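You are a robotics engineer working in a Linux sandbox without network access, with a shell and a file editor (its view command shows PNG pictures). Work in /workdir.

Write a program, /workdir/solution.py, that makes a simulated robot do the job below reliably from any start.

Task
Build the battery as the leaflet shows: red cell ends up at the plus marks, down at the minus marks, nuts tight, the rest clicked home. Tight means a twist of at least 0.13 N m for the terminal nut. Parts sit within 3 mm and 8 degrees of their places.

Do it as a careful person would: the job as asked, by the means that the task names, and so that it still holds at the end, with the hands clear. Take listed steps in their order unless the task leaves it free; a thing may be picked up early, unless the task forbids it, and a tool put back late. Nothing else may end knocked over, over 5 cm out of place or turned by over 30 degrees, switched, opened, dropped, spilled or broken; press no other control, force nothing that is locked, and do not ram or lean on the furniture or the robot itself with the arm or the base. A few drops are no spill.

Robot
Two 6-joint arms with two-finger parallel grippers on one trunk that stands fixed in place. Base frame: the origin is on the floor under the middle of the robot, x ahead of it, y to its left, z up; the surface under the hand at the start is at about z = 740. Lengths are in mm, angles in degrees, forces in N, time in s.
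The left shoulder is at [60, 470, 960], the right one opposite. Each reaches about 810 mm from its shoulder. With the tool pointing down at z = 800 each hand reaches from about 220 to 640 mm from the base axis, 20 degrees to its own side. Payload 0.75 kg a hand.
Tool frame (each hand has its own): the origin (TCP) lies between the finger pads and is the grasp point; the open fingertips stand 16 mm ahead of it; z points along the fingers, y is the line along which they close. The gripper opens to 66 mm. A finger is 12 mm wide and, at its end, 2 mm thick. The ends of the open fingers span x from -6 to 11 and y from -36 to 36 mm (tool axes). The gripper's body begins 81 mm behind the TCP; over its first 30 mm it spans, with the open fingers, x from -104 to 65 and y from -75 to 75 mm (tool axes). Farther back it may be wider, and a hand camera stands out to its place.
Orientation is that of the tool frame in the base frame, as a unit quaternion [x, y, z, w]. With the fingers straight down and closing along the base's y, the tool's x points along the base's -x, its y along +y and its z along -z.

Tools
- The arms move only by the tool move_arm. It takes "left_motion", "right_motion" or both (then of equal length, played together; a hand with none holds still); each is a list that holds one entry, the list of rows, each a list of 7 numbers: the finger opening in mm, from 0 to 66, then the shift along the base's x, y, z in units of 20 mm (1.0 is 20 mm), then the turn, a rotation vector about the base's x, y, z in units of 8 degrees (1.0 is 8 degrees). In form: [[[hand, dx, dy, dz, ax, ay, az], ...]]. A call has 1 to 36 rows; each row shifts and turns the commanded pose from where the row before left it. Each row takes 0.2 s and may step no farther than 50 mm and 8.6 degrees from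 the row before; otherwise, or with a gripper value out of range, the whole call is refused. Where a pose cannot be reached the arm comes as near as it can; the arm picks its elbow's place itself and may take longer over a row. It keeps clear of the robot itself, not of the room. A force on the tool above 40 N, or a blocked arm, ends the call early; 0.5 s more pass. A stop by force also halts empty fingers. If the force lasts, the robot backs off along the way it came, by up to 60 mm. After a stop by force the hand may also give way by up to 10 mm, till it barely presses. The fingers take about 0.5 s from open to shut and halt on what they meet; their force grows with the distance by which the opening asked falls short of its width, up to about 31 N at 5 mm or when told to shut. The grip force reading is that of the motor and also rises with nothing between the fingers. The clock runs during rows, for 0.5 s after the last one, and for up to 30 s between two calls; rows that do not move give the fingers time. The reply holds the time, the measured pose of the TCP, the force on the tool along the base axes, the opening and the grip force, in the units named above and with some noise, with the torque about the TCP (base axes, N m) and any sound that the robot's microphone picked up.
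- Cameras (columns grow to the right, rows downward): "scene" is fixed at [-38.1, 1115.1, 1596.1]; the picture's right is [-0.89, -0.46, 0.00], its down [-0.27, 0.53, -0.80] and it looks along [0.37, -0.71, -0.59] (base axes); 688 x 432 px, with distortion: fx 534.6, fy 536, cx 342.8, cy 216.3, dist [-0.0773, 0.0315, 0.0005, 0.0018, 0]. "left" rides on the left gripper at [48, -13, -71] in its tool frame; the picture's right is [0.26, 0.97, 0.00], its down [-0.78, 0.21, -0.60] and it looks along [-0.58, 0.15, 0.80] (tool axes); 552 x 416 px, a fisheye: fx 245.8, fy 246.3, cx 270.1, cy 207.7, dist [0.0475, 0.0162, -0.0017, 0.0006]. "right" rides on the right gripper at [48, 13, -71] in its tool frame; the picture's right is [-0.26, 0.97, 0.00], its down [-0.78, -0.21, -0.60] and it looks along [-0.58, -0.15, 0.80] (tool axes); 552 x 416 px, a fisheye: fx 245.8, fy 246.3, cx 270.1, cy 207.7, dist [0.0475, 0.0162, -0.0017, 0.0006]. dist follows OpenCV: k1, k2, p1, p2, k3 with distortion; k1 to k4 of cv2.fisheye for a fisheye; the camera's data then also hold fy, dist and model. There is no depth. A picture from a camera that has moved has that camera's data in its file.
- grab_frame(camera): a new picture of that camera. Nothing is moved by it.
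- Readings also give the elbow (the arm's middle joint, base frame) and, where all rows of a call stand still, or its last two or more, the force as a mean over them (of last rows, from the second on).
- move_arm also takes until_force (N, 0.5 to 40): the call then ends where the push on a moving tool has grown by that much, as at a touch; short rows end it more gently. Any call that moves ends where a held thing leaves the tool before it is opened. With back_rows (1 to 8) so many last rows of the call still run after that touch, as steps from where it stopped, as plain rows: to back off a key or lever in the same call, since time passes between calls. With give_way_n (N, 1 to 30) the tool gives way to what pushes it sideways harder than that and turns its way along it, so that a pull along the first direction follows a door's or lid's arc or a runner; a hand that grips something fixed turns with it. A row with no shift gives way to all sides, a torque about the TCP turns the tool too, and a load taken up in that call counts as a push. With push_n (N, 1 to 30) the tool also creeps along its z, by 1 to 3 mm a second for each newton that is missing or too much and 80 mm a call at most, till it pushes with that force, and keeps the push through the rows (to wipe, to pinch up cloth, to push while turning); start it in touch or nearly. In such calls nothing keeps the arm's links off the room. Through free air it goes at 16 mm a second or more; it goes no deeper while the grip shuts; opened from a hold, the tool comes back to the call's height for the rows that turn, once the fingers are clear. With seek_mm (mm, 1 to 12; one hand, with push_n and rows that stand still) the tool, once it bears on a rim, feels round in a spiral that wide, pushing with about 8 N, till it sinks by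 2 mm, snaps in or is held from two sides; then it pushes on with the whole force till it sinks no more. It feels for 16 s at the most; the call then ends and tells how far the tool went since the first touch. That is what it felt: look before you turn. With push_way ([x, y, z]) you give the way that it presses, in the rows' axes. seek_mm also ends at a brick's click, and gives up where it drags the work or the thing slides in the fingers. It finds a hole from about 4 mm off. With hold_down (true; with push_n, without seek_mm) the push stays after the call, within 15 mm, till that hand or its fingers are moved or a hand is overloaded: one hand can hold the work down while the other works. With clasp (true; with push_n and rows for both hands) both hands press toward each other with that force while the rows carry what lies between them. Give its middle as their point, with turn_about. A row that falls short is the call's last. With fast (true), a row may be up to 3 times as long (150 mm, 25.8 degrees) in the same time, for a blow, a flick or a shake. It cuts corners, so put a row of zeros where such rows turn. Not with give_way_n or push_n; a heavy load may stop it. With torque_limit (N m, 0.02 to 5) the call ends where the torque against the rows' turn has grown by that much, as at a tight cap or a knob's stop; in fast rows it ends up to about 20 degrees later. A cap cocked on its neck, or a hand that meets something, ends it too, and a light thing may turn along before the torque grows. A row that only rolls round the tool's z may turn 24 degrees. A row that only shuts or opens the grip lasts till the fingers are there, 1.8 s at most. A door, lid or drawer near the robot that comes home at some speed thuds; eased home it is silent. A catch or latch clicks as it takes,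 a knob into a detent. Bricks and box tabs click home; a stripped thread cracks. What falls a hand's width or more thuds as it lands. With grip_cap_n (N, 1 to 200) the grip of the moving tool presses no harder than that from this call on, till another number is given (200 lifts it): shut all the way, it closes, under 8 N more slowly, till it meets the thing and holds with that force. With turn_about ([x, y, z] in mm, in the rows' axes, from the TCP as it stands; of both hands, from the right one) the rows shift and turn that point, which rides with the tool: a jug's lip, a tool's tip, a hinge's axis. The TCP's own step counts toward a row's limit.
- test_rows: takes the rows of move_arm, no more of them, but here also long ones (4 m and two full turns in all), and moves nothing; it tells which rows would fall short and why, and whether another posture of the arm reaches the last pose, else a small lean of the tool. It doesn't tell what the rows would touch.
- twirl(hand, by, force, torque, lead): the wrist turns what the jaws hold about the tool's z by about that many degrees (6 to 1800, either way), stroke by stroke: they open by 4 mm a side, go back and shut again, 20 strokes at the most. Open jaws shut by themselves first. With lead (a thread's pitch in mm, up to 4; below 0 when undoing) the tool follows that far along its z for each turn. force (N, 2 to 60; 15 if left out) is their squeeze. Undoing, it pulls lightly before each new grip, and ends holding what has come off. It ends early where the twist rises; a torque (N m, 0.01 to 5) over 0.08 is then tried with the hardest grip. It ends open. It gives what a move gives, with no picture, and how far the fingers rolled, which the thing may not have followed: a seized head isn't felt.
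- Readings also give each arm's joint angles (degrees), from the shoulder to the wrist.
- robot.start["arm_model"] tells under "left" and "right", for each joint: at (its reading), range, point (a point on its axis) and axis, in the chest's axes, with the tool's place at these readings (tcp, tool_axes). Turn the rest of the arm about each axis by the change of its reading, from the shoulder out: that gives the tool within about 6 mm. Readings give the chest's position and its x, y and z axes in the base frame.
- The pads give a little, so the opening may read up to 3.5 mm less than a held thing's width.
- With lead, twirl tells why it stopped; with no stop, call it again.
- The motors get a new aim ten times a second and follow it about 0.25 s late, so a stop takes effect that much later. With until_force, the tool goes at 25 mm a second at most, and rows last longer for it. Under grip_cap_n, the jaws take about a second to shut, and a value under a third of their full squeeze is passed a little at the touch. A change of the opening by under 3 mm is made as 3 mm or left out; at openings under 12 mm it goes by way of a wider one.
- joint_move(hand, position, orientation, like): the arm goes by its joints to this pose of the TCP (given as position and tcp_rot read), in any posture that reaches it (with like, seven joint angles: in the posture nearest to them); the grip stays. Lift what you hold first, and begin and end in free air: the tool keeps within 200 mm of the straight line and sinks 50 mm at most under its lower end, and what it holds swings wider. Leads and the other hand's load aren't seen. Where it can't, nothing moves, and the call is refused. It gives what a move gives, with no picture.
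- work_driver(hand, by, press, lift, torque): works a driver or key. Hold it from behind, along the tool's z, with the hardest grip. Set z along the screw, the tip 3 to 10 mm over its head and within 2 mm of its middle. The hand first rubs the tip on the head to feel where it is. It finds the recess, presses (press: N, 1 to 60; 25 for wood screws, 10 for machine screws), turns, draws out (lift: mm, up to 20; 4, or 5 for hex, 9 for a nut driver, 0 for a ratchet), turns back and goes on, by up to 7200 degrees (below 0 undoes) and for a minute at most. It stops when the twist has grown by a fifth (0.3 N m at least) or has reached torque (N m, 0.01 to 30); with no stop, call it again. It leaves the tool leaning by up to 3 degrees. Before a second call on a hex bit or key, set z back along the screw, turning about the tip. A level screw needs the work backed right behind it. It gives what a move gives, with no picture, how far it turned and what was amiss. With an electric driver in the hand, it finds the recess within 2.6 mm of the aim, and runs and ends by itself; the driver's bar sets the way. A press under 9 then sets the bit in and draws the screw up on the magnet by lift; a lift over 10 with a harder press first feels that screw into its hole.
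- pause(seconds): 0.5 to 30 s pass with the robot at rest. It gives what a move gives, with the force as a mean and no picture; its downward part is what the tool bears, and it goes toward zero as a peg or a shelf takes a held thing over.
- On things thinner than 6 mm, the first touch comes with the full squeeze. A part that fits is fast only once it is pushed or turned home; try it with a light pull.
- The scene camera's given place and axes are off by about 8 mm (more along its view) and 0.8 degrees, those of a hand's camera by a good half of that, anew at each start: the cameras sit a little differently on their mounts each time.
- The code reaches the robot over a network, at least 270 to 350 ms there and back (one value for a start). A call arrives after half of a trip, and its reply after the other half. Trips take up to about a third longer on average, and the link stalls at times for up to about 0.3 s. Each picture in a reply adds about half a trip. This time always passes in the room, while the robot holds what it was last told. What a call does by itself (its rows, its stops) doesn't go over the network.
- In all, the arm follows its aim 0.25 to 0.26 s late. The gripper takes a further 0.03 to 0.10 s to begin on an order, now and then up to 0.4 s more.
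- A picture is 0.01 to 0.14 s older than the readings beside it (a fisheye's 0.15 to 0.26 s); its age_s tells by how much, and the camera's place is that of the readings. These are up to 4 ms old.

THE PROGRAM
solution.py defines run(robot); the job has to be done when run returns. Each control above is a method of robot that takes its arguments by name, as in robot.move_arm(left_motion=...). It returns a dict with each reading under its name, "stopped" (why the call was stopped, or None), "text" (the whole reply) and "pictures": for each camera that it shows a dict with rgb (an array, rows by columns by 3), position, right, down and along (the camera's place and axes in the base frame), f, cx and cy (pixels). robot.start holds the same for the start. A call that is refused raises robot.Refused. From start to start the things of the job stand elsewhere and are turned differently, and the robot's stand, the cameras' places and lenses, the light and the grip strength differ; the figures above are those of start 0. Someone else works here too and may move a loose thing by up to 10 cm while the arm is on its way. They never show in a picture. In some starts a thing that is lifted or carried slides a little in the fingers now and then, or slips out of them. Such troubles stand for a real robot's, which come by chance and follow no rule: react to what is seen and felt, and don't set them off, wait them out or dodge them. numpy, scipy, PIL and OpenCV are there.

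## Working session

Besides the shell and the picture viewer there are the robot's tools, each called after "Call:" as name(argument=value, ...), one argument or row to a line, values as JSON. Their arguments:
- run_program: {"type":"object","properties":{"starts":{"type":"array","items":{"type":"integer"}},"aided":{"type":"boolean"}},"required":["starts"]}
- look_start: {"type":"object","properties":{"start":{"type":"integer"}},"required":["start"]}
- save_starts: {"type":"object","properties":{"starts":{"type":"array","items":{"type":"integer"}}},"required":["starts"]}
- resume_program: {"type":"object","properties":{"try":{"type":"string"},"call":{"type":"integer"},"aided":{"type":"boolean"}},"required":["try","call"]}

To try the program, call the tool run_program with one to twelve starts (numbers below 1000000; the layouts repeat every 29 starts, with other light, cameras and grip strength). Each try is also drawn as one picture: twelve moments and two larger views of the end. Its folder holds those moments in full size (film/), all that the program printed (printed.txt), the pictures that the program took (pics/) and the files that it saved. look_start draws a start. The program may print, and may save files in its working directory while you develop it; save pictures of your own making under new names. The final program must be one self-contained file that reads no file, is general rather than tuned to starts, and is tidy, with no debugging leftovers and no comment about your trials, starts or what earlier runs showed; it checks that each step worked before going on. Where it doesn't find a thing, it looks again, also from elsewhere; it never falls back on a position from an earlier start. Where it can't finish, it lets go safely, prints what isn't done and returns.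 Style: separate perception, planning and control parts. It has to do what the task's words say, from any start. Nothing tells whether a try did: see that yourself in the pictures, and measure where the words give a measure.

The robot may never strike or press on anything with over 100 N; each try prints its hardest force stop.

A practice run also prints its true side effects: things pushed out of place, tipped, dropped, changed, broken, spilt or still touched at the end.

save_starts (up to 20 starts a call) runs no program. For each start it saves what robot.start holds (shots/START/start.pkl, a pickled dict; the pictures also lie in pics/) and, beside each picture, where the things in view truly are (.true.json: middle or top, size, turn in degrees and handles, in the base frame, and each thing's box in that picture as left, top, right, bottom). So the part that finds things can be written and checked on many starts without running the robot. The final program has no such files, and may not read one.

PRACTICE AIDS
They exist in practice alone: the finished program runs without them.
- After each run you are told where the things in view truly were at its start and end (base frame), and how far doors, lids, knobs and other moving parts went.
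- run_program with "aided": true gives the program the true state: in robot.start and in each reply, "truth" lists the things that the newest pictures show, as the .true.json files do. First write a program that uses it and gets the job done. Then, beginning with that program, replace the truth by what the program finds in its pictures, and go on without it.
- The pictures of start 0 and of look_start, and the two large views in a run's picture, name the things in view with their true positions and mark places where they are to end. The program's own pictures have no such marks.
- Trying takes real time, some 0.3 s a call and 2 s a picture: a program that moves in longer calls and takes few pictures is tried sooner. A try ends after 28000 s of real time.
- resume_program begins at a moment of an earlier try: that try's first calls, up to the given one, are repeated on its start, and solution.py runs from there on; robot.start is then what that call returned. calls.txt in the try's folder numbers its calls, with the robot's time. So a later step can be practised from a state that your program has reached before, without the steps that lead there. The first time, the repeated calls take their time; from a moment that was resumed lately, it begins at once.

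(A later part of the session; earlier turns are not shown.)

```bash
cd /workdir; cat src/80_job.py; cat src/48_scene.py
```

```text
# ======================================================================================
# CONTROL 5: the job, step by step
# ======================================================================================

MOST_TRIES = 7


class Job:
    def __init__(self, robot):
        self.hands = Hands(robot)
        self.scene, self.arms = self.hands.scene, self.hands.arms
        self.surveys, self.used_spots = 0, []
        self.set_in, self.fastened = False, False

    def build(self):
        self.insist(self.get_ready)
        self.insist(self.place_housing)
        checkpoint("placed")
        for seat in SEATS:
            self.set_in, self.fastened, self.used_spots = False, False, []
            self.insist(self.complete, seat)
            self.scene.fitted.append(seat)
            checkpoint(seat.name)

    def insist(self, step, *arguments):
        """Tries a step until it works, each time with the hands up and a true picture of the table."""
        for _ in range(MOST_TRIES):
            try:
                for arm in self.arms.values():
                    self.hands.check_load(arm)
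                    self.hands.rise(arm)
                    if arm.load:
                        self.hands.check_hold(arm)
                if self.surveys and not self.hands.table_known:
                    self.survey()
                return step(*arguments)
            except (Trouble, ValueError) as trouble:
                print(f"Once more: {trouble}.")
                trace_trouble(trouble)
        raise Trouble("a step failed again and again")

    def stand_back(self):
        """Puts down what the hands hold and takes them clear."""
        for arm in sorted(self.arms.values(), key=lambda arm: arm.parked):
            for last_try in (False, False, True):
                with contextlib.suppress(Trouble, ValueError):
                    self.hands.rise(arm)
                    if arm.load and not last_try:
                        self.set_aside(arm)
                    self.hands.park(arm)

    # ---- finding things

    def get_ready(self):
        for arm in (self.arms["right"], self.arms["left"]):
            self.hands.park(arm)
            if not any(arm.find_camera() for _ in range(3)):
                print(f"The {arm.side} fingers do not show clearly; the camera's given place is used.")
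        self.survey()
        self.calibrate(3)
        checkpoint("ready")

    def survey(self):
        """Maps the table anew, each time from other angles, and makes sure of the housing."""
        hands, twist = self.hands, (0, 70, -70)[self.surveys % 3]
        self.surveys += 1
        self.scene.table, self.scene.laid = Table(), []
        for arm in self.arms.values():
            hands.survey(arm, twist)
        if not hands.housing_known or not hands.calibrate(hands.nearest_arm(self.scene.housing[:3, 3]), 2):
            self.find_housing()
        hands.table_known = True

    def calibrate(self, count):
        for arm in sorted(self.arms.values(), key=lambda arm: arm.parked):
            self.hands.calibrate(arm, count)

    def find_housing(self):
        hands = self.hands
        for _, spot in self.scene.table.candidates(HOUSING)[:4]:
            arm = hands.nearest_arm(spot)
            view = hands.look_at(arm, spot, distance=220)
            fit = find_part(view, HOUSING, spot, 45)
            trace_fit("look", HOUSING, fit, view)
            if fit.good(0.5, 60):
                self.scene.calibration.put_housing(fit.pose)
                hands.learn_from(arm, fit)
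                hands.housing_known = True
                return
        raise Trouble("the housing was not found")

    def spots_of(self, kind):
        """The places where parts of a kind seem to lie loose, with their votes."""
        housing = footprint(self.scene.housing, 5)
        return [(votes, at) for votes, at in self.scene.table.candidates(kind) if housing.distance(at[None])[0] > 0]

    def loose_parts(self):
        """The likeliest places of the parts that are still to be fitted."""
        parts = []
        for kind in LOOSE_KINDS:
            wanted = sum(seat.kind is kind for seat in SEATS if seat not in self.scene.fitted)
            parts += [(kind, at) for votes, at in self.spots_of(kind)[:wanted + 1] if votes > 1.5]
        return parts

    # ---- step 1: the housing goes where both arms can work on it

    def place_housing(self):
        hands, scene = self.hands, self.scene
        for arm in self.arms.values():
            if arm.load:
                self.set_aside(arm)
                self.calibrate(1)
        for _ in range(6):
            loose = self.loose_parts()
            sides = {kind: "left" if at[1] > 0 else "right" for kind, at in reversed(loose) if kind is not CELL}
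            room = Room(scene.table, scene.laid_solids(), [footprint(scene.housing, 0)], hands.failed)
            plan = FloorPlan(room, [(at, kind.radius + 22) for kind, at in loose if kind is not BOARD])
            sites = building_sites(plan, loose, sides)
            trace("here", reach_cost(scene.housing, sides), "sites", len(sites), [(round(c), f[:2, 3], round(heading(f[:3, 0])), [k.name for k, _ in w]) for c, f, w in sites[:2]])
            if not sites or reach_cost(scene.housing, sides) < sites[0].cost + MOVE_COST:
                return
            self.move_housing(sites, room)

    def move_housing(self, sites, room):
        """Takes the housing to one of the sites, or first clears that site."""
        hands, scene = self.hands, self.scene
        stance = plan_pick(HOUSING, scene.housing, room, lambda side, hold: best_site(side, hold, sites, room).cost)
        if stance.cost == math.inf:
            hands.table_known = False
            raise Trouble("the housing cannot be taken where it is")
        site = best_site(stance.side, stance.hold, sites, room)
        trace("stance", stance.cost, stance.side, stance.hold.width, stance.tool[:3, 2], "to", site.cost, site.frame[:2, 3], heading(site.frame[:3, 0]))
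        for kind, at in site.in_way:
            self.clear_away(kind, at, site.frame)
        if not site.in_way:
            arm, hands.housing_known = self.arms[stance.side], False
            hands.take(HOUSING, Fit(scene.housing, VIEW_SPREAD), stance)
            site = best_site(arm.side, arm.hold, [site for site in sites if not site.in_way], room)
            if site.cost == math.inf:
                raise Trouble("the housing has swung in the fingers")
            hands.put_down(arm, site.frame @ inverse(arm.load.pose))
            self.calibrate(2)

    def clear_away(self, kind, spot, site):
        arm = self.pick(kind, spot, lambda side, hold: put_down_cost(kind, hold))
        if arm:
            self.set_aside(arm, avoid=[footprint(site, 30)])

    # ---- getting a part into the right hand

    def pick(self, kind, spot, onward):
        """Takes the part that lies at a spot; returns the arm that has it, or None."""
        hands = self.hands
        for _ in range(4):
            fit = hands.locate(kind, spot)
            if fit is None:
                self.scene.table.forget(kind, spot, 0)
                return None
            frame = levelled(kind, fit)
            hands.forget(kind, frame, blobs=False)
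            room = hands.room(placed(kind.solids, frame))
            stance = plan_pick(kind, frame, room, onward)
            trace("pick", stance.cost, stance.side, stance.opening, stance.tool[:3, 2] if stance.side else "")
            if stance.cost < math.inf:
                hands.take(kind, fit, stance)
                return self.arms[stance.side]
            if not kind.is_long:
                return None
            spot = carry(hands.pull(kind, frame, room), kind.middle)
        return None

    def set_aside(self, arm, next_holds=(), avoid=()):
        """Puts the load on a free spot."""
        hands, kind = self.hands, arm.load.kind
        room = hands.room()
        plan = FloorPlan(room, avoid=[footprint(self.scene.housing, 25)] * hands.housing_known + list(avoid))
        stance = plan_put_down(arm.side, kind, arm.hold, room, plan, self.used_spots, next_holds)
        trace("aside", stance.cost, stance.tool)
        if stance.cost == math.inf:
            hands.table_known = False
            raise Trouble(f"there is no room to put the {kind.name} down")
        self.used_spots.append(carry(stance.tool @ arm.load.pose, kind.middle))
        hands.put_down(arm, stance.tool)

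    def fetch(self, kind, ways):
        spots = [carry(frame, kind.middle) for other, frame in reversed(self.scene.laid) if other is kind]
        for spot in spots + [at for _, at in self.spots_of(kind)[:6]]:
            arm = self.pick(kind, spot, ways.cost)
            if arm:
                return arm
        self.hands.table_known = False
        raise Trouble(f"no {kind.name} was found")

    def bring(self, seat):
        """Gets a part into a hand that can fit it; returns that hand's stance at the seat."""
        for _ in range(5):
            ways = Ways(seat, self.scene.housing, self.hands.room(), len(self.used_spots))
            arm = next((arm for arm in self.arms.values() if arm.load), None) or self.fetch(seat.kind, ways)
            direct = ways.direct(arm.side, arm.hold)
            if direct.cost < PASS_COST:
                return direct
            passing = ways.passing(arm.side, arm.hold)
            aside = ways.aside(arm.hold)
            trace("ways", direct.cost, passing.cost, aside)
            if direct.cost < min(passing.cost, aside):
                return direct
            if passing.cost < aside:
                self.hands.pass_over(arm, passing)
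            else:
                self.set_aside(arm, ways.next_holds(arm.side))
        raise Trouble(f"the {seat.name} cannot be brought to its seat")

    # ---- the other steps: a part goes into its seat

    def complete(self, seat):
        """Fits a part, or goes on where the last try ended, and checks that it sits right."""
        arm = self.fit(seat) if not self.set_in else self.hands.nearest_arm(carry(self.scene.housing, seat.pose[:3, 3]))
        height = self.hands.inspect(arm, seat)
        if height is None and not self.fastened:
            self.set_in, self.hands.table_known = False, False
            raise Trouble(f"the {seat.name} is not in its seat")
        if seat.kind is NUT and not self.fastened:
            self.screw_again(seat)
        elif not self.fastened and (seat.clicks or height > SEATED):
            self.press(seat, height)

    def fit(self, seat):
        """Brings a part, sets it in and, while it is still in the hand, fastens it."""
        fitting, rig = Fitting(self.hands, seat, self.bring(seat)), self.hands.rig
        fitting.approach()
        clicks = rig.clicks
        fitting.insert()
        self.set_in = True
        if seat.kind is NUT:
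            Screwing(self.hands, seat, fitting.arm, fitting.housing).run()
            self.fastened = True
        else:
            try:
                if seat.clicks and rig.clicks == clicks:
                    fitting.push()
            finally:
                self.fastened = seat.clicks and rig.clicks > clicks
                fitting.let_go()
        self.hands.rise(fitting.arm)
        return fitting.arm

    def screw_again(self, seat):
        hands = self.hands
        stance = cheapest(ends[0] for ends in Ways(seat, self.scene.housing, hands.room()).ends.values())
        if stance.cost == math.inf:
            raise Trouble("the nut is out of reach")
        arm = self.arms[stance.side]
        hands.travel(arm, shifted(stance.tool, HOVER * EZ), NUT_OPENING)
        housing = hands.see_housing(arm, arm.look())
        Screwing(hands, seat, arm, self.scene.housing if housing is None else housing).run()
        self.fastened = True
        hands.rise(arm)

    def press(self, seat, height):
        """Presses a part home with the shut fingertips."""
        clicks = self.hands.rig.clicks
        arm = self.hands.press(seat, height, PUSHES[1:] + (35,) if seat.clicks else PUSHES[:1])
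        self.fastened = self.hands.rig.clicks > clicks
        if not self.fastened:
            height = self.hands.inspect(arm, seat)
            if height is None or height > (1.0 if seat.clicks else SEATED):
                raise Trouble(f"the {seat.name} does not go home")


def run(robot):
    job = Job(robot)
    try:
        job.build()
    except Trouble as trouble:
        print(f"Giving up: {trouble}.")
    job.stand_back()
    left = [seat.name for seat in SEATS if seat not in job.scene.fitted]
    print("Not done: " + ", ".join(left) + "." if left else "The battery is built.")
# ======================================================================================
# PERCEPTION 6: exact poses of parts on the table, in the hand and in the housing
# ======================================================================================

VIEW_SPREAD = np.diag([1.5, 1.5, 1.5, 0.7, 0.7, 0.7])**2
LENIENCE = 0.28


def find_part(view, kind, spot, reach=16.0):
    """The best fit of a part around a spot of the table, however it rests."""
    step = 2.0 + kind.radius / 60
    shifts = grid(step, reach * EX, reach * EY)
    fits = []
    for rest, _ in kind.rests:
        period = 1 if kind.is_round and abs(rest[2, 2]) > 0.5 else 360
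        period = 180 if period == 360 and len(kind.twins) == 2 and abs(rest[2, 2]) > 0.5 else period
        lifts = (0, 13) if kind.tilts or kind is NUT and period == 1 else (0,)
        frames = [flat_pose([*spot[:2], TABLE + lift], yaw) @ rest for lift in lifts
                  for yaw in np.arange(0, period, min(12, 350 / kind.radius))]
        starts = [scan(view, kind.shape, frames, shifts)[1]]
        if kind.tilts:
            middle = carry(starts[0], kind.middle)
            frames = [turned_about(starts[0], turn(bearing(way) * tilt), middle)
                      for way in range(0, 360, 45) for tilt in (10, 20)]
            starts.append(scan(view, kind.shape, frames, grid(2, 4 * EX, 4 * EY, 4 * EZ))[1])
        for start in starts:
            tilt = 10 if kind.tilts else 2.5
            spread = spread_about(start, carry(start, kind.middle), (10, 10, 8), (tilt, tilt, 10))
            fits.append(fit_pose([(view, kind.shape)], start, spread, reaches=(8, 5, 3, 2)))
    return best_fit(fits)


def refit(view, kind, fit):
    """Takes one more view of a part that is thought to lie still."""
    start = scan(view, kind.shape, [fit.pose], grid(1.5, 6 * EX, 6 * EY))[1]
    return fit_pose([(view, kind.shape)], start, fit.covariance + VIEW_SPREAD, fit.pose)


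def levelled(kind, fit):
    """The pose set straight if the part seems to rest on a level surface, and on the table if near that."""
    frame, middle = fit.pose, carry(fit.pose, kind.middle)
    up = max((sign * axis for axis in frame[:3, :3].T for sign in (-1, 1)), key=lambda axis: axis[2])
    if kind.is_round and abs(frame[2, 2]) < 0.1:
        return turned_about(frame, turn_onto(frame[:3, 2], frame[:3, 2] * [1, 1, 0]), middle)
    return turned_about(frame, turn_onto(up, EZ), middle) if angle_between(up, EZ) < 5 else frame


def fit_in_hand(view, tool, load, others=()):
    """The pose of a held part in the tool's frame. Between the pads it can only slide and swing."""
    shape, expect = load.kind.held_shape, tool @ load.pose

    def fit_from(start, spread):
        return fit_pose([(view, shape)], start, spread_about(load.pose, TIP, *spread), expect, others=others, lenience=LENIENCE)

    fit = fit_from(expect, ((1.5, 0.3, 1.5), (1.0, 2.0, 0.8)))
    shifts = grid(1.2, 11 * tool[:3, 0], 11 * tool[:3, 2])
    for enough, reach in ((0.88, 32), (0.55, 92)):
        if fit.merit < enough:
            starts = sorted((scan(view, shape, [tool @ turned_about(load.pose, turn(EY * swing), TIP)], shifts, others)
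                             for swing in range(-reach, reach + 1, 4)), key=lambda start: -start[0])
            slid = best_fit(fit_from(start, ((5, 0.4, 5), (1.5, reach / 2, 1.0))) for _, start in starts[:4])
            fit = slid if slid.good(0.7) and slid.merit > fit.merit + 0.06 else fit
    fit.pose = inverse(tool) @ fit.pose
    return fit


def nut_way_up(view, tool, load):
    """The held nut as it is thought to lie, or upside down if it looks so; its collar adds edges to the picture."""
    flipped = load._replace(pose=turned_about(load.pose, turn(EY * 180), carry(load.pose, 9 * EZ)))
    fits = [fit_in_hand(view, tool, option) for option in (load, flipped)]
    return flipped if fits[1].merit + 0.007 * fits[1].found > fits[0].merit + 0.007 * fits[0].found else load


def fit_offered(view, kind, frame, tool):
    """The pose of a part that the other hand holds out in front of this tool."""
    start = scan(view, kind.held_shape, [frame], grid(1.2, 10 * tool[:3, 0], 10 * tool[:3, 1]))[1]
    return fit_pose([(view, kind.held_shape)], start, [3, 3, 3, 1.2, 1.2, 1.2], frame, lenience=LENIENCE)


class Scene:
    """What is known: the table, the motors' offsets, the housing's pose and the parts in it."""

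    def __init__(self):
        self.table, self.calibration = Table(), Calibration()
        self.fitted, self.laid = [], []

    @property
    def housing(self):
        return self.calibration.housing

    def bodies(self):
        return [(HOUSING, pose())] + [(seat.kind, seat.pose) for seat in self.fitted]

    def assembly_solids(self):
        return [solid for kind, frame in self.bodies() for solid in placed(kind.solids, self.housing @ frame)]

    def laid_solids(self):
        return [solid for kind, frame in self.laid for solid in placed(kind.solids, frame)]

    def assembly_shape(self, eye, also=()):
        bodies = self.bodies() + list(also)
        solids = [placed(kind.solids, frame) for kind, frame in bodies]
        edges = Edges()
        for index, (kind, frame) in enumerate(bodies):
            others = itertools.chain(*solids[:index], *solids[index + 1:])
            edges += kind.shape(carry(inverse(frame), eye)).moved(frame).unhidden(eye, others, 0.7)
        return edges

    def fit_housing(self, view, reach=0.0, swing=0.0, others=()):
        """Fits the housing with the parts in it, within so many mm and degrees of where it was."""
        start = self.housing
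        if reach:
            frames = [start @ flat_pose((0, 0, 0), yaw) for yaw in np.arange(-swing, swing + 1, 4)]
            start = scan(view, self.assembly_shape, frames, grid(2.5, reach * EX, reach * EY), others)[1]
        shift, spin = np.sqrt(self.calibration.doubt(view.side)) + [2.0, 0.7]
        spread = [shift + 3, shift + 3, shift, spin, spin, spin + 3]
        return fit_pose([(view, self.assembly_shape)], start, spread, reaches=(8, 5, 3, 2), others=others)

    def fit_in_seat(self, view, seat, housing):
        """Fits a part in its seat or on its way into it."""
        frame = housing @ seat.pose
        others = [solid.moved(housing @ at) for kind, at in self.bodies() for solid in kind.solids]
        start = scan(view, seat.kind.shape, [frame], np.outer(np.arange(0, seat.travel + 2, 1.5), EZ), others)[1]
        fits = [fit_pose([(view, seat.kind.shape)], at, [0.5, 0.5, 4, 1.5, 1.5, 1], others=others) for at in (frame, start)]
        return fits[1] if fits[1].merit > fits[0].merit + 0.1 else fits[0]
```

```bash
cd /workdir; cat src/60_arm_control.py src/50_planning.py src/55_layout.py; cat dev/tr.py
```

```text
# ======================================================================================
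# CONTROL 1: the arms
# ======================================================================================

ROW_SHIFT, ROW_TURN, MOST_ROWS = 20.0, 8.0, 36
LIGHT_JOINTS = [0, 3, 4, 5]
JOINT_STIFFNESS = np.array([0.75, 4.6, 4.0, 1.4, 0.65, 0.18])  # N m a degree

Load = collections.namedtuple("Load", "kind pose width")


def give_of(side, q):
    """How far each joint's command lies from its reading at rest (sag), and the friction around that."""
    load = max(0.0, (norm(arm_frames(side, q)[1][3, :2] - SHOULDER[side][:2]) - 110) / 285)
    return np.array([0, -load, -0.38, 0, -0.1, 0]), np.array([0.24, 0.2 + 0.34 * load, 0.36, 0.12, 0.1, 0.16])


def strain_for(side, q, force, point):
    """How far each joint's command must lie beyond the joint for a point of the tool to exert a force."""
    tool, points, axes = arm_frames(side, q)
    return np.cross(axes, carry(tool, point) - points) @ force / 1000 / JOINT_STIFFNESS


class Trouble(Exception):
    """A step did not work."""


class Arm:
    """One arm. Poses given to it and taken from it are true ones: the motors' offsets are allowed for.

    Each joint rests short of its command by its sag and, against the way it last went, by its friction.
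    The commanded pose (aim) is adrift after a call that was stopped or that moved the hand by itself.
    """

    def __init__(self, rig, side):
        self.rig, self.side = rig, side
        self.mount, self.mat = nominal_mount(side), None
        self.offsets, self.bias, self.strain = np.zeros(6), np.zeros(6), np.zeros(6)
        self.opening, self.load, self.parked, self.adrift = OPEN, None, False, True
        self.read(rig.reply)
        self.aim = self.reading

    def read(self, reply):
        def value(name):
            return np.array(reply[f"{self.side}_{name}"], float)

        self.reading = pose(value("position"), Rotation.from_quat(value("tcp_rot")).as_matrix())
        flip = -SIGN[self.side]
        self.told = value("joint angles")
        told = self.told[[0, 1, 3, 4, 5, 6]] * [flip, 1, 1, flip, 1, flip]
        solved = joints_for(self.side, self.reading, told)
        self.motors = told if np.abs(solved - told).max() > 1.5 else solved
        self.width = float(value("grip_width"))
        self.force = value("mean force" if f"{self.side}_mean force" in reply else "force")
        self.moment = value("moment")

    @property
    def joints(self):
        return self.motors + self.offsets

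    @property
    def tool(self):
        return forward(self.side, self.joints)

    @property
    def outline(self):
        """Points of the hand and its load, in the tool's frame."""
        points = hand_points(round(self.width))
        return np.vstack([points, carry(self.load.pose, self.load.kind.corners)]) if self.load else points

    @property
    def hold(self):
        return Hold(inverse(self.load.pose), self.load.width + 1, 0)

    def load_solids(self):
        return placed(self.load.kind.solids, self.tool @ self.load.pose) if self.load else []

    def lead(self):
        """By how much each joint's command lies beyond its reading, less the sag and the strain."""
        commanded = joints_for(self.side, self.aim, self.motors)
        return commanded - self.motors - give_of(self.side, self.joints)[0] - self.bias - self.strain

    def commands(self, path, exact, strain):
        """Commanded poses that make the joints follow a path in spite of sag and friction.

        The motors ignore a very short last step, so an exact path ends with a swing of the
        command that stays within the shoulder's friction.
        """
        last, aims = self.joints, []
        way = np.clip(self.lead() / give_of(self.side, last)[1], -1, 1)
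        for q, extra in zip(path, np.linspace(self.strain, strain, len(path) + 1)[1:]):
            moving = np.abs(q - last) > 0.05
            way, last = np.where(moving, np.sign(q - last), way), np.where(moving, q, last)
            sag, friction = give_of(self.side, q)
            aims.append(q - self.offsets + sag + self.bias + way * friction + extra)
        if exact:
            aims.insert(-1, aims[-1] - np.eye(6)[1] * math.copysign(2 * friction[1], way[1]))
            aims.insert(-2, aims[-1])
        return [forward(self.side, q) for q in aims]

    def rows(self, poses, still):
        rows, last = [], self.aim
        for frame in poses:
            shift, spin = gap(last, frame)
            count = max(1, math.ceil(norm(shift) / 49), math.ceil(norm(spin) / 8.5))
            rows += [[self.opening, *(shift / count / ROW_SHIFT), *(spin / count / ROW_TURN)]] * count
            last = frame
        rows += [[self.opening] + [0] * 6] * still
        return [[float(x) for x in row] for row in rows]

    def lose_aim(self):
        self.aim, self.strain, self.adrift = self.reading, np.zeros(6), True

    def send(self, poses, still=0, **options):
        """Plays the commanded poses; tells whether they all ran."""
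        rows = self.rows(poses, still)
        calls = math.ceil(len(rows) / MOST_ROWS)
        for part in np.array_split(np.array(rows), calls):
            reply = self.rig.call("move_arm", **{f"{self.side}_motion": [part.tolist()]}, **options)
            if reply["stopped"] or "out of reach" in reply["text"]:
                self.lose_aim()
                return False
        self.aim = poses[-1] if poses else self.aim
        return True

    def follow(self, path, free=True, still=0, force=(0, 0, 0), point=TIP, **options):
        """Goes along a joint path, by its end exerting a force. In free air it learns from where it comes to rest."""
        strain = strain_for(self.side, path[-1], np.array(force, float), point)
        aims = self.commands(path, free, strain)
        self.strain, self.parked = strain, False
        done = self.send(aims, still, **options)
        if done and free and not self.adrift:
            lead, friction = self.lead(), give_of(self.side, self.joints)[1]
            self.bias = np.clip(self.bias + lead - np.clip(lead, -friction, friction), -1, 1)
        return done

    def line_to(self, target, step=30.0):
        return straight_path(self.side, self.joints, target, step)

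    def bear(self, force, point=TIP, rows=6):
        """Stays where it is and brings its downward push to so many newtons."""
        return self.follow([self.joints] * rows, False, 2, -force * EZ, point)

    def settle(self, target, within=0.7, point=TIP, way=-EZ, tries=3):
        """Goes straight to a pose in free air, and puts a point of the tool exactly on its line along way."""
        across = np.eye(3) - 0.8 * np.outer(way, way)
        for _ in range(tries):
            tool = self.tool
            off, spin = carry(target, point) - carry(tool, point), gap(tool, target)[1]
            if norm(across @ off) < within and norm(spin) < 0.3 + within:
                break
            if not self.follow(self.line_to(target, 20)):
                raise Trouble(f"the {self.side} hand was stopped")

    def grip(self, opening):
        self.opening = float(np.clip(opening, 0, OPEN))
        self.send([], 1)
        return self.width

    def look(self, blinds=True):
        picture = self.rig.robot.grab_frame(camera=self.side)["pictures"][self.side]
        mat = mat_colour(picture["rgb"])
        if mat is not None:
            self.mat = mat if self.mat is None else 0.7 * self.mat + 0.3 * mat
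        tool = self.tool
        return View(picture, tool @ self.mount, MAT_COLOUR if self.mat is None else self.mat,
                    placed(finger_solids(self.width), tool) if blinds else (), self.side, self.motors)

    def sync(self):
        """Makes the commanded pose a known one again; the hand must be in free air."""
        frame = within_reach(self.side, forward(self.side, self.motors + give_of(self.side, self.joints)[0]))
        self.rig.call("joint_move", hand=self.side, position=frame[:3, 3].tolist(),
                      orientation=Rotation.from_matrix(frame[:3, :3]).as_quat().tolist(), like=self.told.tolist())
        self.aim, self.adrift = frame, False

    def find_camera(self):
        shots = []
        for opening in (22, 45, OPEN):
            self.opening = opening
            self.send([], 3)
            shots.append((self.look(), self.width))
        mount = find_mount(self.side, shots)
        if mount is not None:
            self.mount = mount
        return mount is not None


class Rig:
    """The robot with its two arms, its last reply and the number of clicks heard."""

    def __init__(self, robot):
        self.robot, self.reply, self.clicks = robot, robot.start, 0
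        self.arms = {side: Arm(self, side) for side in SIDES}

    def call(self, name, **arguments):
        try:
            self.reply = getattr(self.robot, name)(**arguments)
        except self.robot.Refused as refusal:
            raise Trouble(f"the robot refused: {refusal}") from refusal
        self.clicks += bool(re.search(r"heard:.*(click|snap)", self.reply["text"]))
        for arm in self.arms.values():
            arm.read(self.reply)
        return self.reply


# ======================================================================================
# PLANNING 1: holds, stances and routes of the hands
# ======================================================================================

SAFE_HEIGHT = TALLEST + 12
TRUNK_FRONT, TRUNK_TOP, LEAFLET_FOOT = 192.0, 852.0, 710.0
TRUNK = Solid.box((-100, TRUNK_FRONT - 20), (-400, 400), (0, TRUNK_TOP - 20))
MEETING_POINT = np.array([370.0, 0.0, 975.0])
PASS_COST, PUT_DOWN_COST = 5.0, 10.0
JOINT_MARGIN = np.array([4, 2.5, 4, 4, 4, 4])
OTHER = {"left": "right", "right": "left"}

Hold = collections.namedtuple("Hold", "tool width cost")
Stance = collections.namedtuple("Stance", "cost side hold tool opening")
Passing = collections.namedtuple("Passing", "cost frame hold")
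Pull = collections.namedtuple("Pull", "cost side tool way")
NO_STANCE = Stance(math.inf, None, None, None, None)


def cheapest(options, default=NO_STANCE):
    return min(options, key=lambda option: option.cost, default=default)


def tips_at(point, rot):
    return pose(point - rot @ TIP, rot)


@functools.cache
def holds_of(kind):
    """The tool's poses in a part's frame from which it can take the part."""
    holds = []
    for pinch in kind.pinches:
        for lean, roll in itertools.product(pinch.leans, (0, 180) if len(kind.twins) == 1 else (0,)):
            rot = turn(pinch.axis * lean) @ turn_onto(EY, pinch.axis) @ DOWN @ turn(EZ * roll)
            tool = tips_at(pinch.point + rot[:, 2] * (4 - 2.5 * abs(math.sin(math.radians(2 * lean)))), rot)
            body = [solid.distance(carry(inverse(tool), kind.corners)).min() for solid in HAND_BODY]
            beside = distance_to(kind.solids, carry(tool, hand_points(round(pinch.width + 14))))
            if min(body) > 6 and beside.min() > 0.04 * kind.radius:
                holds.append(Hold(tool, pinch.width, pinch.cost))
    return holds


def strain(side, tool):
    """How awkward a pose is for an arm; infinite if it cannot take the pose and lift from it."""
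    span = max(norm(wrist_of(side, tool) + lift * EZ) for lift in (0, 35))
    if span > LONGEST_SPAN - 3:
        return math.inf
    x, _, z = carry(tool, hand_points(50)).T
    if ((x < TRUNK_FRONT) & (z < TRUNK_TOP)).any():
        return math.inf
    q = joints_for(side, tool)
    if not within_limits(q, JOINT_MARGIN) or q[4] < 12 or span < 200:
        return math.inf
    return (0.05 * max(span - 540, 0) + 0.02 * max(300 - span, 0) + 0.1 * max(30 - q[4], 0)
            + 0.02 * max(abs(q[3]) - 60, 0) + 0.004 * abs(q[5])
            + 0.15 * max((x - 0.25 * (z - TABLE)).max() - LEAFLET_FOOT, 0))


class Room:
    """Tells how crowded the hand would be: by known solids, and by what the pictures do not show to be free.

    own holds the solids of the part that the hand is after, failed the poses in which it had no luck.
    """

    def __init__(self, table, solids, own=(), failed=()):
        self.table, self.solids, self.own, self.failed = table, list(solids), list(own), list(failed)

    def blocked(self, points):
        unknown = np.flatnonzero(points[:, 2] < TABLE + TALLEST)
        unknown = unknown[distance_to(self.solids + self.own, points[unknown]) > 3]
        blocked = np.zeros(len(points), bool)
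        blocked[unknown] = ~self.table.free(points[unknown] + 2 * EZ)
        return blocked

    def crowding(self, tools, opening):
        hand = hand_points(round(opening))
        points = np.concatenate([carry(tool, hand) for tool in tools])
        margin = np.tile(0.06 * (TIP[2] - hand[:, 2]), len(tools))
        clearance = np.minimum(distance_to(self.solids, points), points[:, 2] - TABLE + 2 - 0.5 * margin) - margin
        clearance = clearance.reshape(len(tools), -1).min(1)
        cost = np.where(clearance < 0, math.inf, 0.7 * np.maximum(3 - clearance, 0))
        possible = np.repeat(clearance >= 0, len(hand))
        blocked = np.zeros(len(points))
        blocked[possible] = self.blocked(points[possible])
        for failed in self.failed:
            cost += [3 * all(norm(off) < 25 for off in gap(failed, tool)) for tool in tools]
        return cost + 0.8 * blocked.reshape(len(tools), -1).sum(1)


def from_above(tool):
    return tool[2, 2] < -0.45 and abs(tool[2, 1]) < 0.45


def best_stance(side, hold, frames, room, spares, cant=0):
    """The best way for an arm to have a hold on a part at one of these poses, its fingers open by a spare.

    With a cant the hand also leans sideways, and the part squares itself as the fingers shut.
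    """
    tools = [turned_about(hold.tool, turn(hold.tool[:3, 0] * cant), carry(hold.tool, 10 * EZ))] * len(frames)
    tools = list(filter(from_above, map(np.matmul, frames, tools)))
    costs = np.array([strain(side, tool) + 0.04 * angle_between(tool[:3, 2], -EZ) + hold.cost for tool in tools])
    tools, costs = list(itertools.compress(tools, costs < math.inf)), costs[costs < math.inf]
    options = []
    for rank, spare in enumerate(spares if tools else ()):
        opening = min(hold.width + spare, OPEN)
        totals = costs + room.crowding(tools, opening) + rank + 0.2 * abs(cant)
        options.append(Stance(totals.min(), side, hold, tools[totals.argmin()], opening))
    return cheapest(options)


def twins_at(kind, frame):
    return [frame @ twin for twin in kind.twins]


def outline_of(kind, frame):
    """Points all over what a part covers of the table."""
    low, high = kind.corners.min(0), kind.corners.max(0)
    spans = [np.linspace(a, b, 2 + int(b - a) // 12) for a, b in zip(low, high)]
    points = carry(frame, list(itertools.product(*spans)))
    return np.unique(np.round(points[:, :2]), axis=0)


def hands_clash(first, second):
    """Whether two hands with these holds on one part come too near each other, open or shut."""
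    for (one, other), spare in itertools.product(((first, second), (second, first)), (0, 12)):
< truncated lines 331-478 >
...@ unit([0, 0.1 * SIGN[side], 1])
        if ray[2] > -0.5:
            continue
        tool = pose(target - ray * distance - rot @ mount[:3, 3], rot)
        back = max(TABLE + SAFE_HEIGHT - carry(tool, outline)[:, 2].min(), 0) / -ray[2]
        tool = shifted(tool, -ray * back)
        cost = (0.3 * strain(side, tool) + 0.02 * back + 0.05 * max(angle_between(ray, -EZ) - 22, 0) + 0.01 * lean
                + 0.004 * np.abs(joints_for(side, tool) - q).max() + 0.02 * slant)
        if cost < math.inf:
            cost += 8 * np.mean(np.any([solid.hides(carry(tool, mount[:3, 3]), around, 0) for solid in solids], 0))
        for eye in before:
            cost += 0.1 * max(35 - angle_between(ray, target - eye[:3, 3]), 0)
            cost += 0.03 * max(70 - norm(gap(eye, tool @ mount)[1]), 0)
        options.append(Stance(cost, side, None, tool, OPEN))
    return cheapest(options)


# ======================================================================================
# PLANNING 2: where to build, and where to put a part down
# ======================================================================================

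PLAN_STEP = 5.0
PLAN_ORIGIN = np.array([150.0, -600.0])
PLAN_SIZE = (100, 241)
MOVE_COST = 2.0

Site = collections.namedtuple("Site", "cost frame in_way")


class FloorPlan:
    """A map of the table with the distance from each place to what is not known to be free."""

    def __init__(self, room, ignore=(), avoid=()):
        cells = np.indices(PLAN_SIZE).reshape(2, -1).T * PLAN_STEP + PLAN_ORIGIN
        points = np.column_stack([cells, np.full(len(cells), TABLE + 3)])
        free = room.table.free(points) | (distance_to(room.own, points) < 12)
        for at, radius in ignore:
            free |= np.linalg.norm(cells - at[:2], axis=1) < radius
        free &= (distance_to(room.solids + list(avoid), points) > 0) & (cells[:, 0] > TABLE_X[0])
        free = cv2.morphologyEx(free.reshape(PLAN_SIZE).astype(np.uint8), cv2.MORPH_CLOSE, np.ones((2, 2), np.uint8))
        self.cells = cells
        self.distances = cv2.distanceTransform(np.pad(free, 1), cv2.DIST_L2, 5)[1:-1, 1:-1] * PLAN_STEP

    def clearance(self, points):
        index = np.clip(np.round((points[..., :2] - PLAN_ORIGIN) / PLAN_STEP).astype(int), 0, np.array(PLAN_SIZE) - 1)
        return self.distances[index[..., 0], index[..., 1]]


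def footprint(frame, margin):
    return Solid.box((-91 - margin, 91 + margin), (-27.5 - margin, 27.5 + margin), (-5, TALLEST)).moved(frame)


def reach_cost(frame, sides):
    """How hard the seats are to reach with the housing at a pose; sides tells which arm brings each kind."""
    leaning = FUSE_SEAT.pose @ tips_at(12 * EZ, turn(EY * 45) @ DOWN)
    cost = min(min(1.5 * strain(side, shifted(frame @ leaning, -12 * EX)) + 2 * (side != sides.get(FUSE, side))
                   for side in SIDES), 30)
    for seat in SEATS:
        at = carry(frame, seat.pose[:3, 3])
        distances = {side: norm((at - SHOULDER[side])[:2]) for side in SIDES}
        distance = max(distances.values()) if seat.kind not in sides else distances[sides[seat.kind]]
        cost += 0.01 * max(distance - 500, 0) + 0.06 * max(distance - 555, 0)
        cost += 0.2 * max(TRUNK_FRONT + 62 - at[0], 0) + 0.008 * max(TRUNK_FRONT + 120 - at[0], 0)
    return cost


def building_sites(plan, loose, sides):
    """For each heading the best pose of the housing, with the loose parts that lie in the way; the best first."""
    best = []
    for yaw in range(-180, 180, 10):
        outline, sites = outline_of(HOUSING, flat_pose((0, 0, 0), yaw)), []
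        for x, y in itertools.product(range(270, 400, 10), range(-80, 81, 10)):
            clearance = plan.clearance(outline + [x, y]).min()
            if clearance < 10:
                continue
            frame = flat_pose((x, y, TABLE), yaw)
            gaps = [np.linalg.norm(outline + [x, y] - at[:2], axis=1).min() - kind.radius * 0.7 for kind, at in loose]
            in_way = [part for part, room in zip(loose, gaps) if room < 25]
            cost = (reach_cost(frame, sides) + 0.06 * max(35 - clearance, 0) + 3 * len(in_way)
                    + 0.03 * sum(50 - room for room in gaps if 25 <= room < 50))
            sites.append(Site(cost, frame, in_way))
        best += [cheapest(sites)] if sites else []
    return sorted(best, key=lambda site: site.cost)


def best_site(side, hold, sites, room):
    """The site that is best reached with this hold on the housing; from a poor one it is moved again."""
    options = []
    for site in sites:
        loss = min(site.cost - sites[0].cost, 3 * MOVE_COST + 3 * len(site.in_way))
        options.append(site._replace(cost=loss + best_stance(side, hold, [site.frame], room, (11,)).cost))
    return cheapest(options)


def resting(kind, hold):
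    """How a part with this hold on it is best set on the table: flat if the hand can lean so far, else aslant."""
    rests = [option for option in rests_for(kind, hold) if option[1] < math.inf]
    rests = rests or [(rest, 0) for rest, cost in rests_for(kind, hold, 1.1) if cost < math.inf] or kind.rests
    rest = min(rests, key=lambda option: option[1] + (option[0] @ hold.tool)[2, 2])[0]
    fingers = (rest @ hold.tool)[:3, 2]
    rest = pose(rot=turn(unit(np.cross(fingers, -EZ)) * max(angle_between(fingers, -EZ) - 46.5, 0))) @ rest
    return shifted(rest, -np.array([*carry(rest, kind.middle)[:2], kind.bottom(rest)]))


def plan_put_down(side, kind, hold, room, plan, used, next_holds=()):
    """A stance for setting a held part on a free spot, not one of the used, where one of next_holds can take it."""
    def next_pick(frame, exact):
        if not next_holds:
            return 0
        frames = twins_at(kind, frame)[::1 + 2 * kind.is_round]
        if exact:
            own = Room(room.table, room.solids, placed(kind.solids, frame))
            return min([end.cost + best_stance(end.side, end.hold, frames, own, (14,)).cost for end in next_holds] + [40])
        tools = [(end, twin @ end.hold.tool) for end in next_holds for twin in frames]
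        return min([end.cost + strain(end.side, tool) for end, tool in tools if from_above(tool)] + [40])

    sides = [side] + [end.side for end in next_holds[:1]]
    distances = np.max([np.linalg.norm(plan.cells - SHOULDER[who][:2], axis=1) for who in sides], 0)
    spare = plan.distances.ravel() - kind.radius
    costs = (0.01 * np.abs(distances - 420) + 0.03 * np.maximum(distances - 560, 0) + 0.1 * np.maximum(35 - spare, 0)
             + 0.1 * np.maximum(300 - plan.cells[:, 0], 0) + np.where(spare < 5, math.inf, 0))
    for spot in used:
        costs += 8 * (np.linalg.norm(plan.cells - spot[:2], axis=1) < 40)
    rest, chances, best = resting(kind, hold), [], NO_STANCE
    while len(chances) < 24 * 18 and costs.min() < math.inf:
        spot = plan.cells[costs.argmin()]
        for frame in (flat_pose([*spot, TABLE], yaw) @ rest for yaw in range(0, 360, 20)):
            chances.append((costs.min() + strain(side, frame @ hold.tool) + next_pick(frame, False), costs.min(), frame))
        costs[np.linalg.norm(plan.cells - spot, axis=1) < 45] = math.inf
    for least, cost, frame in sorted(chances, key=lambda chance: chance[0])[:120]:
        if least < best.cost:
            stance = best_stance(side, hold, [frame], room, (10,))
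            best = cheapest([best, stance._replace(cost=stance.cost + cost + next_pick(frame, True))])
    return best


"""development logging around the real program"""
from lib import *
import lib, copyreg, os, traceback
def extra(o):
    return [l for l in o['text'].split('\n') if not l.startswith(('left_','right_','chest','t:','left joints','right joints'))]
class Spy:
    def __init__(s,robot,n=0):
        s.r=robot; s.start=robot.start; s.Refused=robot.Refused; s.n=n; s.truth=robot.start.get('truth'); s.t=0
    def watch(s,truth):
        last=s.__dict__.setdefault('last',{}); job=G.get('job')
        if not job: return
        tips=[a.tool[:3,3] for a in job.arms.values()]
        for t in truth:
            c=np.array(t['centre']); old=last.setdefault(t['name'],[])
            if s.n>1 and old and min(norm(c-o) for o in old)>6 and min(norm(c-p) for p in tips)>90 and norm((c-job.scene.housing[:3,3])[:2])>(0 if 'hous' in t['name'] else 90) and s.__dict__.get('seen_'+t['name'],0)>=(8 if t['name']=='battery cell' else 2 if ('nut' in t['name'] or 'disc' in t['name']) else 1):
                print('** #%d moved'%s.n,t['name'],c,t['yaw'],t['tilt'])
            if not old or min(norm(c-o) for o in old)>6: old.append(c); s.__dict__['seen_'+t['name']]=len(old)
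    def __getattr__(s,name):
        if name.startswith('__'): raise AttributeError(name)
        f=getattr(s.r,name)
        def g(**k):
            o=f(**k); s.n+=1
            if o.get('truth'): s.truth=o['truth']; s.watch(o['truth'])
            if name=='grab_frame': s.last_pic=o['pictures']
            else:
                s.t=o.get('t',s.t)
                if extra(o) or o['stopped']: print('   #%d'%s.n,name,o.get('t'),[e[:110] for e in extra(o)] or o['stopped'])
            return o
        return g
G=dict(spy=None,shots=[])
NAMES=dict(housing='battery housing',cell='battery cell',spacer='cell spacer',disc='copper contact disc',nut='terminal nut',cover='battery cover',board='balance board',fuse='blade fuse',cap='socket cap')
def fmt(a):
    if isinstance(a,np.ndarray): return '['+' '.join('%.1f'%x for x in a.ravel())+']'
    if isinstance(a,(float,np.floating)): return '%.1f'%a
    return str(a)
def trace(*a): print('  #%d'%G['spy'].n,*map(fmt,a))
def true_of(kind,frame):
    T=[t for t in G['spy'].truth or [] if NAMES[kind.name] in t['name']]
    if not T: return ''
    m=carry(frame,kind.middle); t=min(T,key=lambda t:norm(m-t['centre']))
    return 'err '+fmt(m-t['centre'])+' tilt %.0f/%s'%(angle_between(frame[:3,2],EZ),t['tilt'])+('' if kind.is_round else ' yaw %.1f'%wrap(heading(frame[:3,0])-t['yaw'],180))
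def trace_fit(tag,kind,fit,view,arm=None,more=''):
    F=fit.pose if arm is None else arm.tool@fit.pose
    trace(tag,kind.name,'s%d'%(len(G['shots'])-1),'sup %.2f'%fit.support,fit.found,carry(F,kind.middle),true_of(kind,F),more)
    G['shots'][-1].setdefault('fits',[]).append((tag,kind.name,F,fit.support))
lib.trace=trace; lib.trace_fit=trace_fit
_look=Arm.look
def look(arm,*a,**k):
    v=_look(arm,*a,**k); r=G['spy']; p=dict(r.last_pic[arm.side]); p['rgb']=cv2.imencode('.jpg',p['rgb'],[1,97,cv2.IMWRITE_JPEG_SAMPLING_FACTOR,cv2.IMWRITE_JPEG_SAMPLING_FACTOR_444])[1]
    G['shots'].append(dict(tag='',side=arm.side,pic=p,tool=arm.tool,mount=arm.mount,mat=arm.mat,width=arm.width,motors=arm.motors,truth=r.truth,n=r.n,
        load=arm.load and (arm.load.kind.name,arm.load.pose),fitted=[SEATS.index(s) for s in G['job'].scene.fitted],H=G['job'].scene.housing)); return v
Arm.look=look
KINDS={k.name:k for k in (HOUSING,)+LOOSE_KINDS}
def _kind(n): return KINDS[n]
def _seat(i): return SEATS[i]
def _none(): return None
copyreg.pickle(Kind,lambda k:(_kind,(k.name,))); copyreg.pickle(Seat,lambda s:(_seat,(SEATS.index(s),))); copyreg.pickle(Spy,lambda s:(_none,()))
def checkpoint(tag=''):
    job=G['job']; rig=job.hands.rig; reply=rig.reply; rig.reply={'text':''}
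    import gzip
    with gzip.open('state_%d.pkl.gz'%G['spy'].n,'wb',1) as f: pickle.dump(job,f)
    rig.reply=reply; print('== checkpoint',G['spy'].n,tag,'t=%.0f'%G['spy'].t,'real %.0f'%(time.time()-G['t0']))
lib.checkpoint=checkpoint
def trace_trouble(t):
    tb=traceback.extract_tb(t.__traceback__); print('!! #%d'%G['spy'].n,type(t).__name__,t,'|',' '.join('%s:%d'%(f.name,f.lineno) for f in tb[1:]))
lib.trace_trouble=trace_trouble
def whole(robot,run=None,n=0):
    job=begin(robot,run,n)
    try:
        try:
            if run is None: job.build()
            else:
                if not job.scene.fitted: job.insist(job.place_housing); checkpoint('placed')
                for seat in SEATS[len(job.scene.fitted):]:
                    job.set_in=job.fastened=False; job.used_spots=[]; job.insist(job.complete,seat); job.scene.fitted.append(seat); checkpoint(seat.name)
        except Trouble as t: print('!! giving up',t)
        job.stand_back(); print('RESULT',len(job.scene.fitted),'clicks',job.hands.rig.clicks,'cpu %.0f'%time.process_time())
    except Exception: traceback.print_exc(file=sys.stdout); print('RESULT crash')
    finally: finish()
def load_state(run,n):
    import gzip
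    job=pickle.load(gzip.open(_g.glob(f'/workdir/runs/{run}*/state_{n}.pkl.gz')[0]))
    job.__dict__.setdefault('used_spots',[]); job.hands.__dict__.setdefault('bumped',False); return job
import glob as _g
def begin(robot,run=None,n=0):
    sys.stdout=open('log.txt','w',buffering=1); G['spy']=spy=Spy(robot,n); G['t0']=time.time()
    if run is None: job=Job(spy)
    else:
        job=load_state(run,n); job.hands.rig.robot=spy
    G['job']=job; return job
def finish():
    pickle.dump(G.get('moves'),open('moves.pkl','wb')); pickle.dump(G['shots'],open('shots.pkl','wb')); print('calls',G['spy'].n,'t',G['spy'].t,'real %.0f'%(time.time()-G['t0']))
def state(*names):
    G['spy'].grab_frame(camera='scene')
    for t in G['spy'].truth:
        if any(n in t['name'] for n in names): print('   truth',t['name'],t['centre'],t['yaw'],t['tilt'],t['foot_top_z'])
def overlay(run,pick,cols=4,scale=2.5,size=90):
    S=shots(run,pick); ims=[]
    for i,s in zip(pick,S):
        v=s['view']; sets=[]; c=v.size/2; sc=Scene(); sc.fitted=[SEATS[k] for k in s['fitted']]
        for tag,name,F,sup in s.get('fits',[]):
            k=KINDS[name]; shape=sc.assembly_shape if name=='housing' else k.shape
            others=placed(KINDS[s['load'][0]].solids,s['tool']@s['load'][1]) if s['load'] and name=='housing' else ()
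            e=visible_edges(v,shape,F,others); sets.append((v.project(carry(F,e.points)),(255,0,255) if name!='housing' else (0,0,255)))
            if name!='housing' or len(sets)==1: c=v.project(carry(F,k.middle))
        c=np.clip(c,size,np.maximum(v.size-size,size))
        ims.append(label(draw(v,sets,scale,(c[0]-size,c[1]-size,c[0]+size,c[1]+size)),'%d %s'%(i,[(f[0],f[1],round(f[3],2)) for f in s.get('fits',[])])))
    sheet(ims,cols)
_follow=Arm.follow
def follow(arm,path,free=True,*a,**k):
    q0=arm.joints; m0=arm.motors; c0=joints_for(arm.side,arm.aim,m0); d=_follow(arm,path,free,*a,**k)
    G.setdefault('moves',[]).append(dict(side=arm.side,free=free,done=d,n=G['spy'].n,before=m0,c0=c0,path=np.array(path[-6:])-arm.offsets,cmd=joints_for(arm.side,arm.aim,arm.motors),after=arm.motors,bias=arm.bias,strain=arm.strain,load=arm.load and arm.load.kind.name,F=arm.force))
    if G.get('verbose'):
        T=forward(arm.side,path[-1]); s,w=gap(T,arm.tool)
        trace('     mv',arm.side[0],'free' if free else 'cont',len(path),'by',gap(forward(arm.side,q0),T)[0],'res',s,w,'dq',(arm.joints-path[-1])*10,'F',arm.force,'span %.0f'%norm(wrist_of(arm.side,T)))
    return d
Arm.follow=follow
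```

```bash
cd /workdir; sed -n '/^  #14[0-9]/p' runs/038_start1/log.txt | cut -c1-260 | tail -22; echo; sed -n '/^  #1\(7[6-9]\|8[01]\)/p' runs/038_start13/log.txt | cut -c1-260
```

```text
  #143 held board s47 sup 0.99 76 [298.4 -86.1 809.9] err [1.4 -0.1 0.9] tilt 1/1 yaw 0.1 [-0.0 0.1 0.1 0.0 0.1 0.1]
  #143 aim housing s47 sup 0.95 242 [288.8 -29.2 786.0] err [1.8 -0.2 -0.0] tilt 1/0 yaw -0.8 [-0.1 0.2 -0.5 -0.0 0.0 -0.1]
  #143 place [-0.4 0.2 22.2]
  #144 lower 15.2 [-0.7 0.7 17.5] F [0.2 -0.1 5.6]
  #145 lower 10.5 [-0.8 0.9 17.3] F [-0.5 -0.4 12.9]
  #146 lower 14.3 [-1.0 0.6 17.3] F [-3.9 -5.2 6.7]
  #147 held board s48 sup 0.95 62 [298.5 -85.8 805.0] err [1.5 0.2 1.0] tilt 1/1 yaw 0.4 [-0.1 0.1 0.0 0.1 0.2 0.0]
  #147 aim housing s48 sup 0.94 233 [289.1 -28.9 786.3] err [2.1 0.1 0.3] tilt 1/0 yaw -0.7 [-0.3 0.2 0.4 -0.1 0.1 0.1]
  #147 place [-0.6 0.1 17.0]
  #148 sought [-1.1 -6.6 0.7] None
  #149 held board s49 sup 0.98 47 [292.1 -86.8 788.5] err [2.1 0.2 0.5] tilt 1/1 yaw -0.5 [0.1 -0.7 -0.2 -0.7 -0.2 -0.3]
  #149 aim housing s49 sup 0.32 63 [288.3 -27.9 785.9] err [7.3 1.1 -0.1] tilt 1/0 yaw 0.5 [-1.0 -0.5 -0.5 0.1 -0.1 0.2]

  #177 hold 8.0 [0.1 0.1 -1.0]
  #179 held board s56 sup 1.00 53 [359.5 -49.8 876.1] err [-0.5 2.2 -1.9] tilt 0/1 yaw 1.0 [-0.1 -0.3 -0.1 -0.2 0.1 -0.0]
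  #179 housing right 0.95 295 [-0.1 -3.1 -1.4 -0.4 -0.6 -0.9] H [314.5 -13.1 -42.9] off [0.4 -0.2 -0.2 0.7 -0.8 -1.5]
  #181 held board s57 sup 1.00 53 [356.7 -53.3 815.9] err [0.7 2.7 1.9] tilt 0/1 yaw 0.8 [0.0 0.2 0.1 0.0 -0.0 -0.1]
  #181 aim housing s57 sup 0.31 82 [314.6 -12.9 786.4] err [-1.4 1.1 0.4] tilt 1/0 yaw 0.1 [0.2 0.6 1.6 -0.1 0.1 0.1]
```

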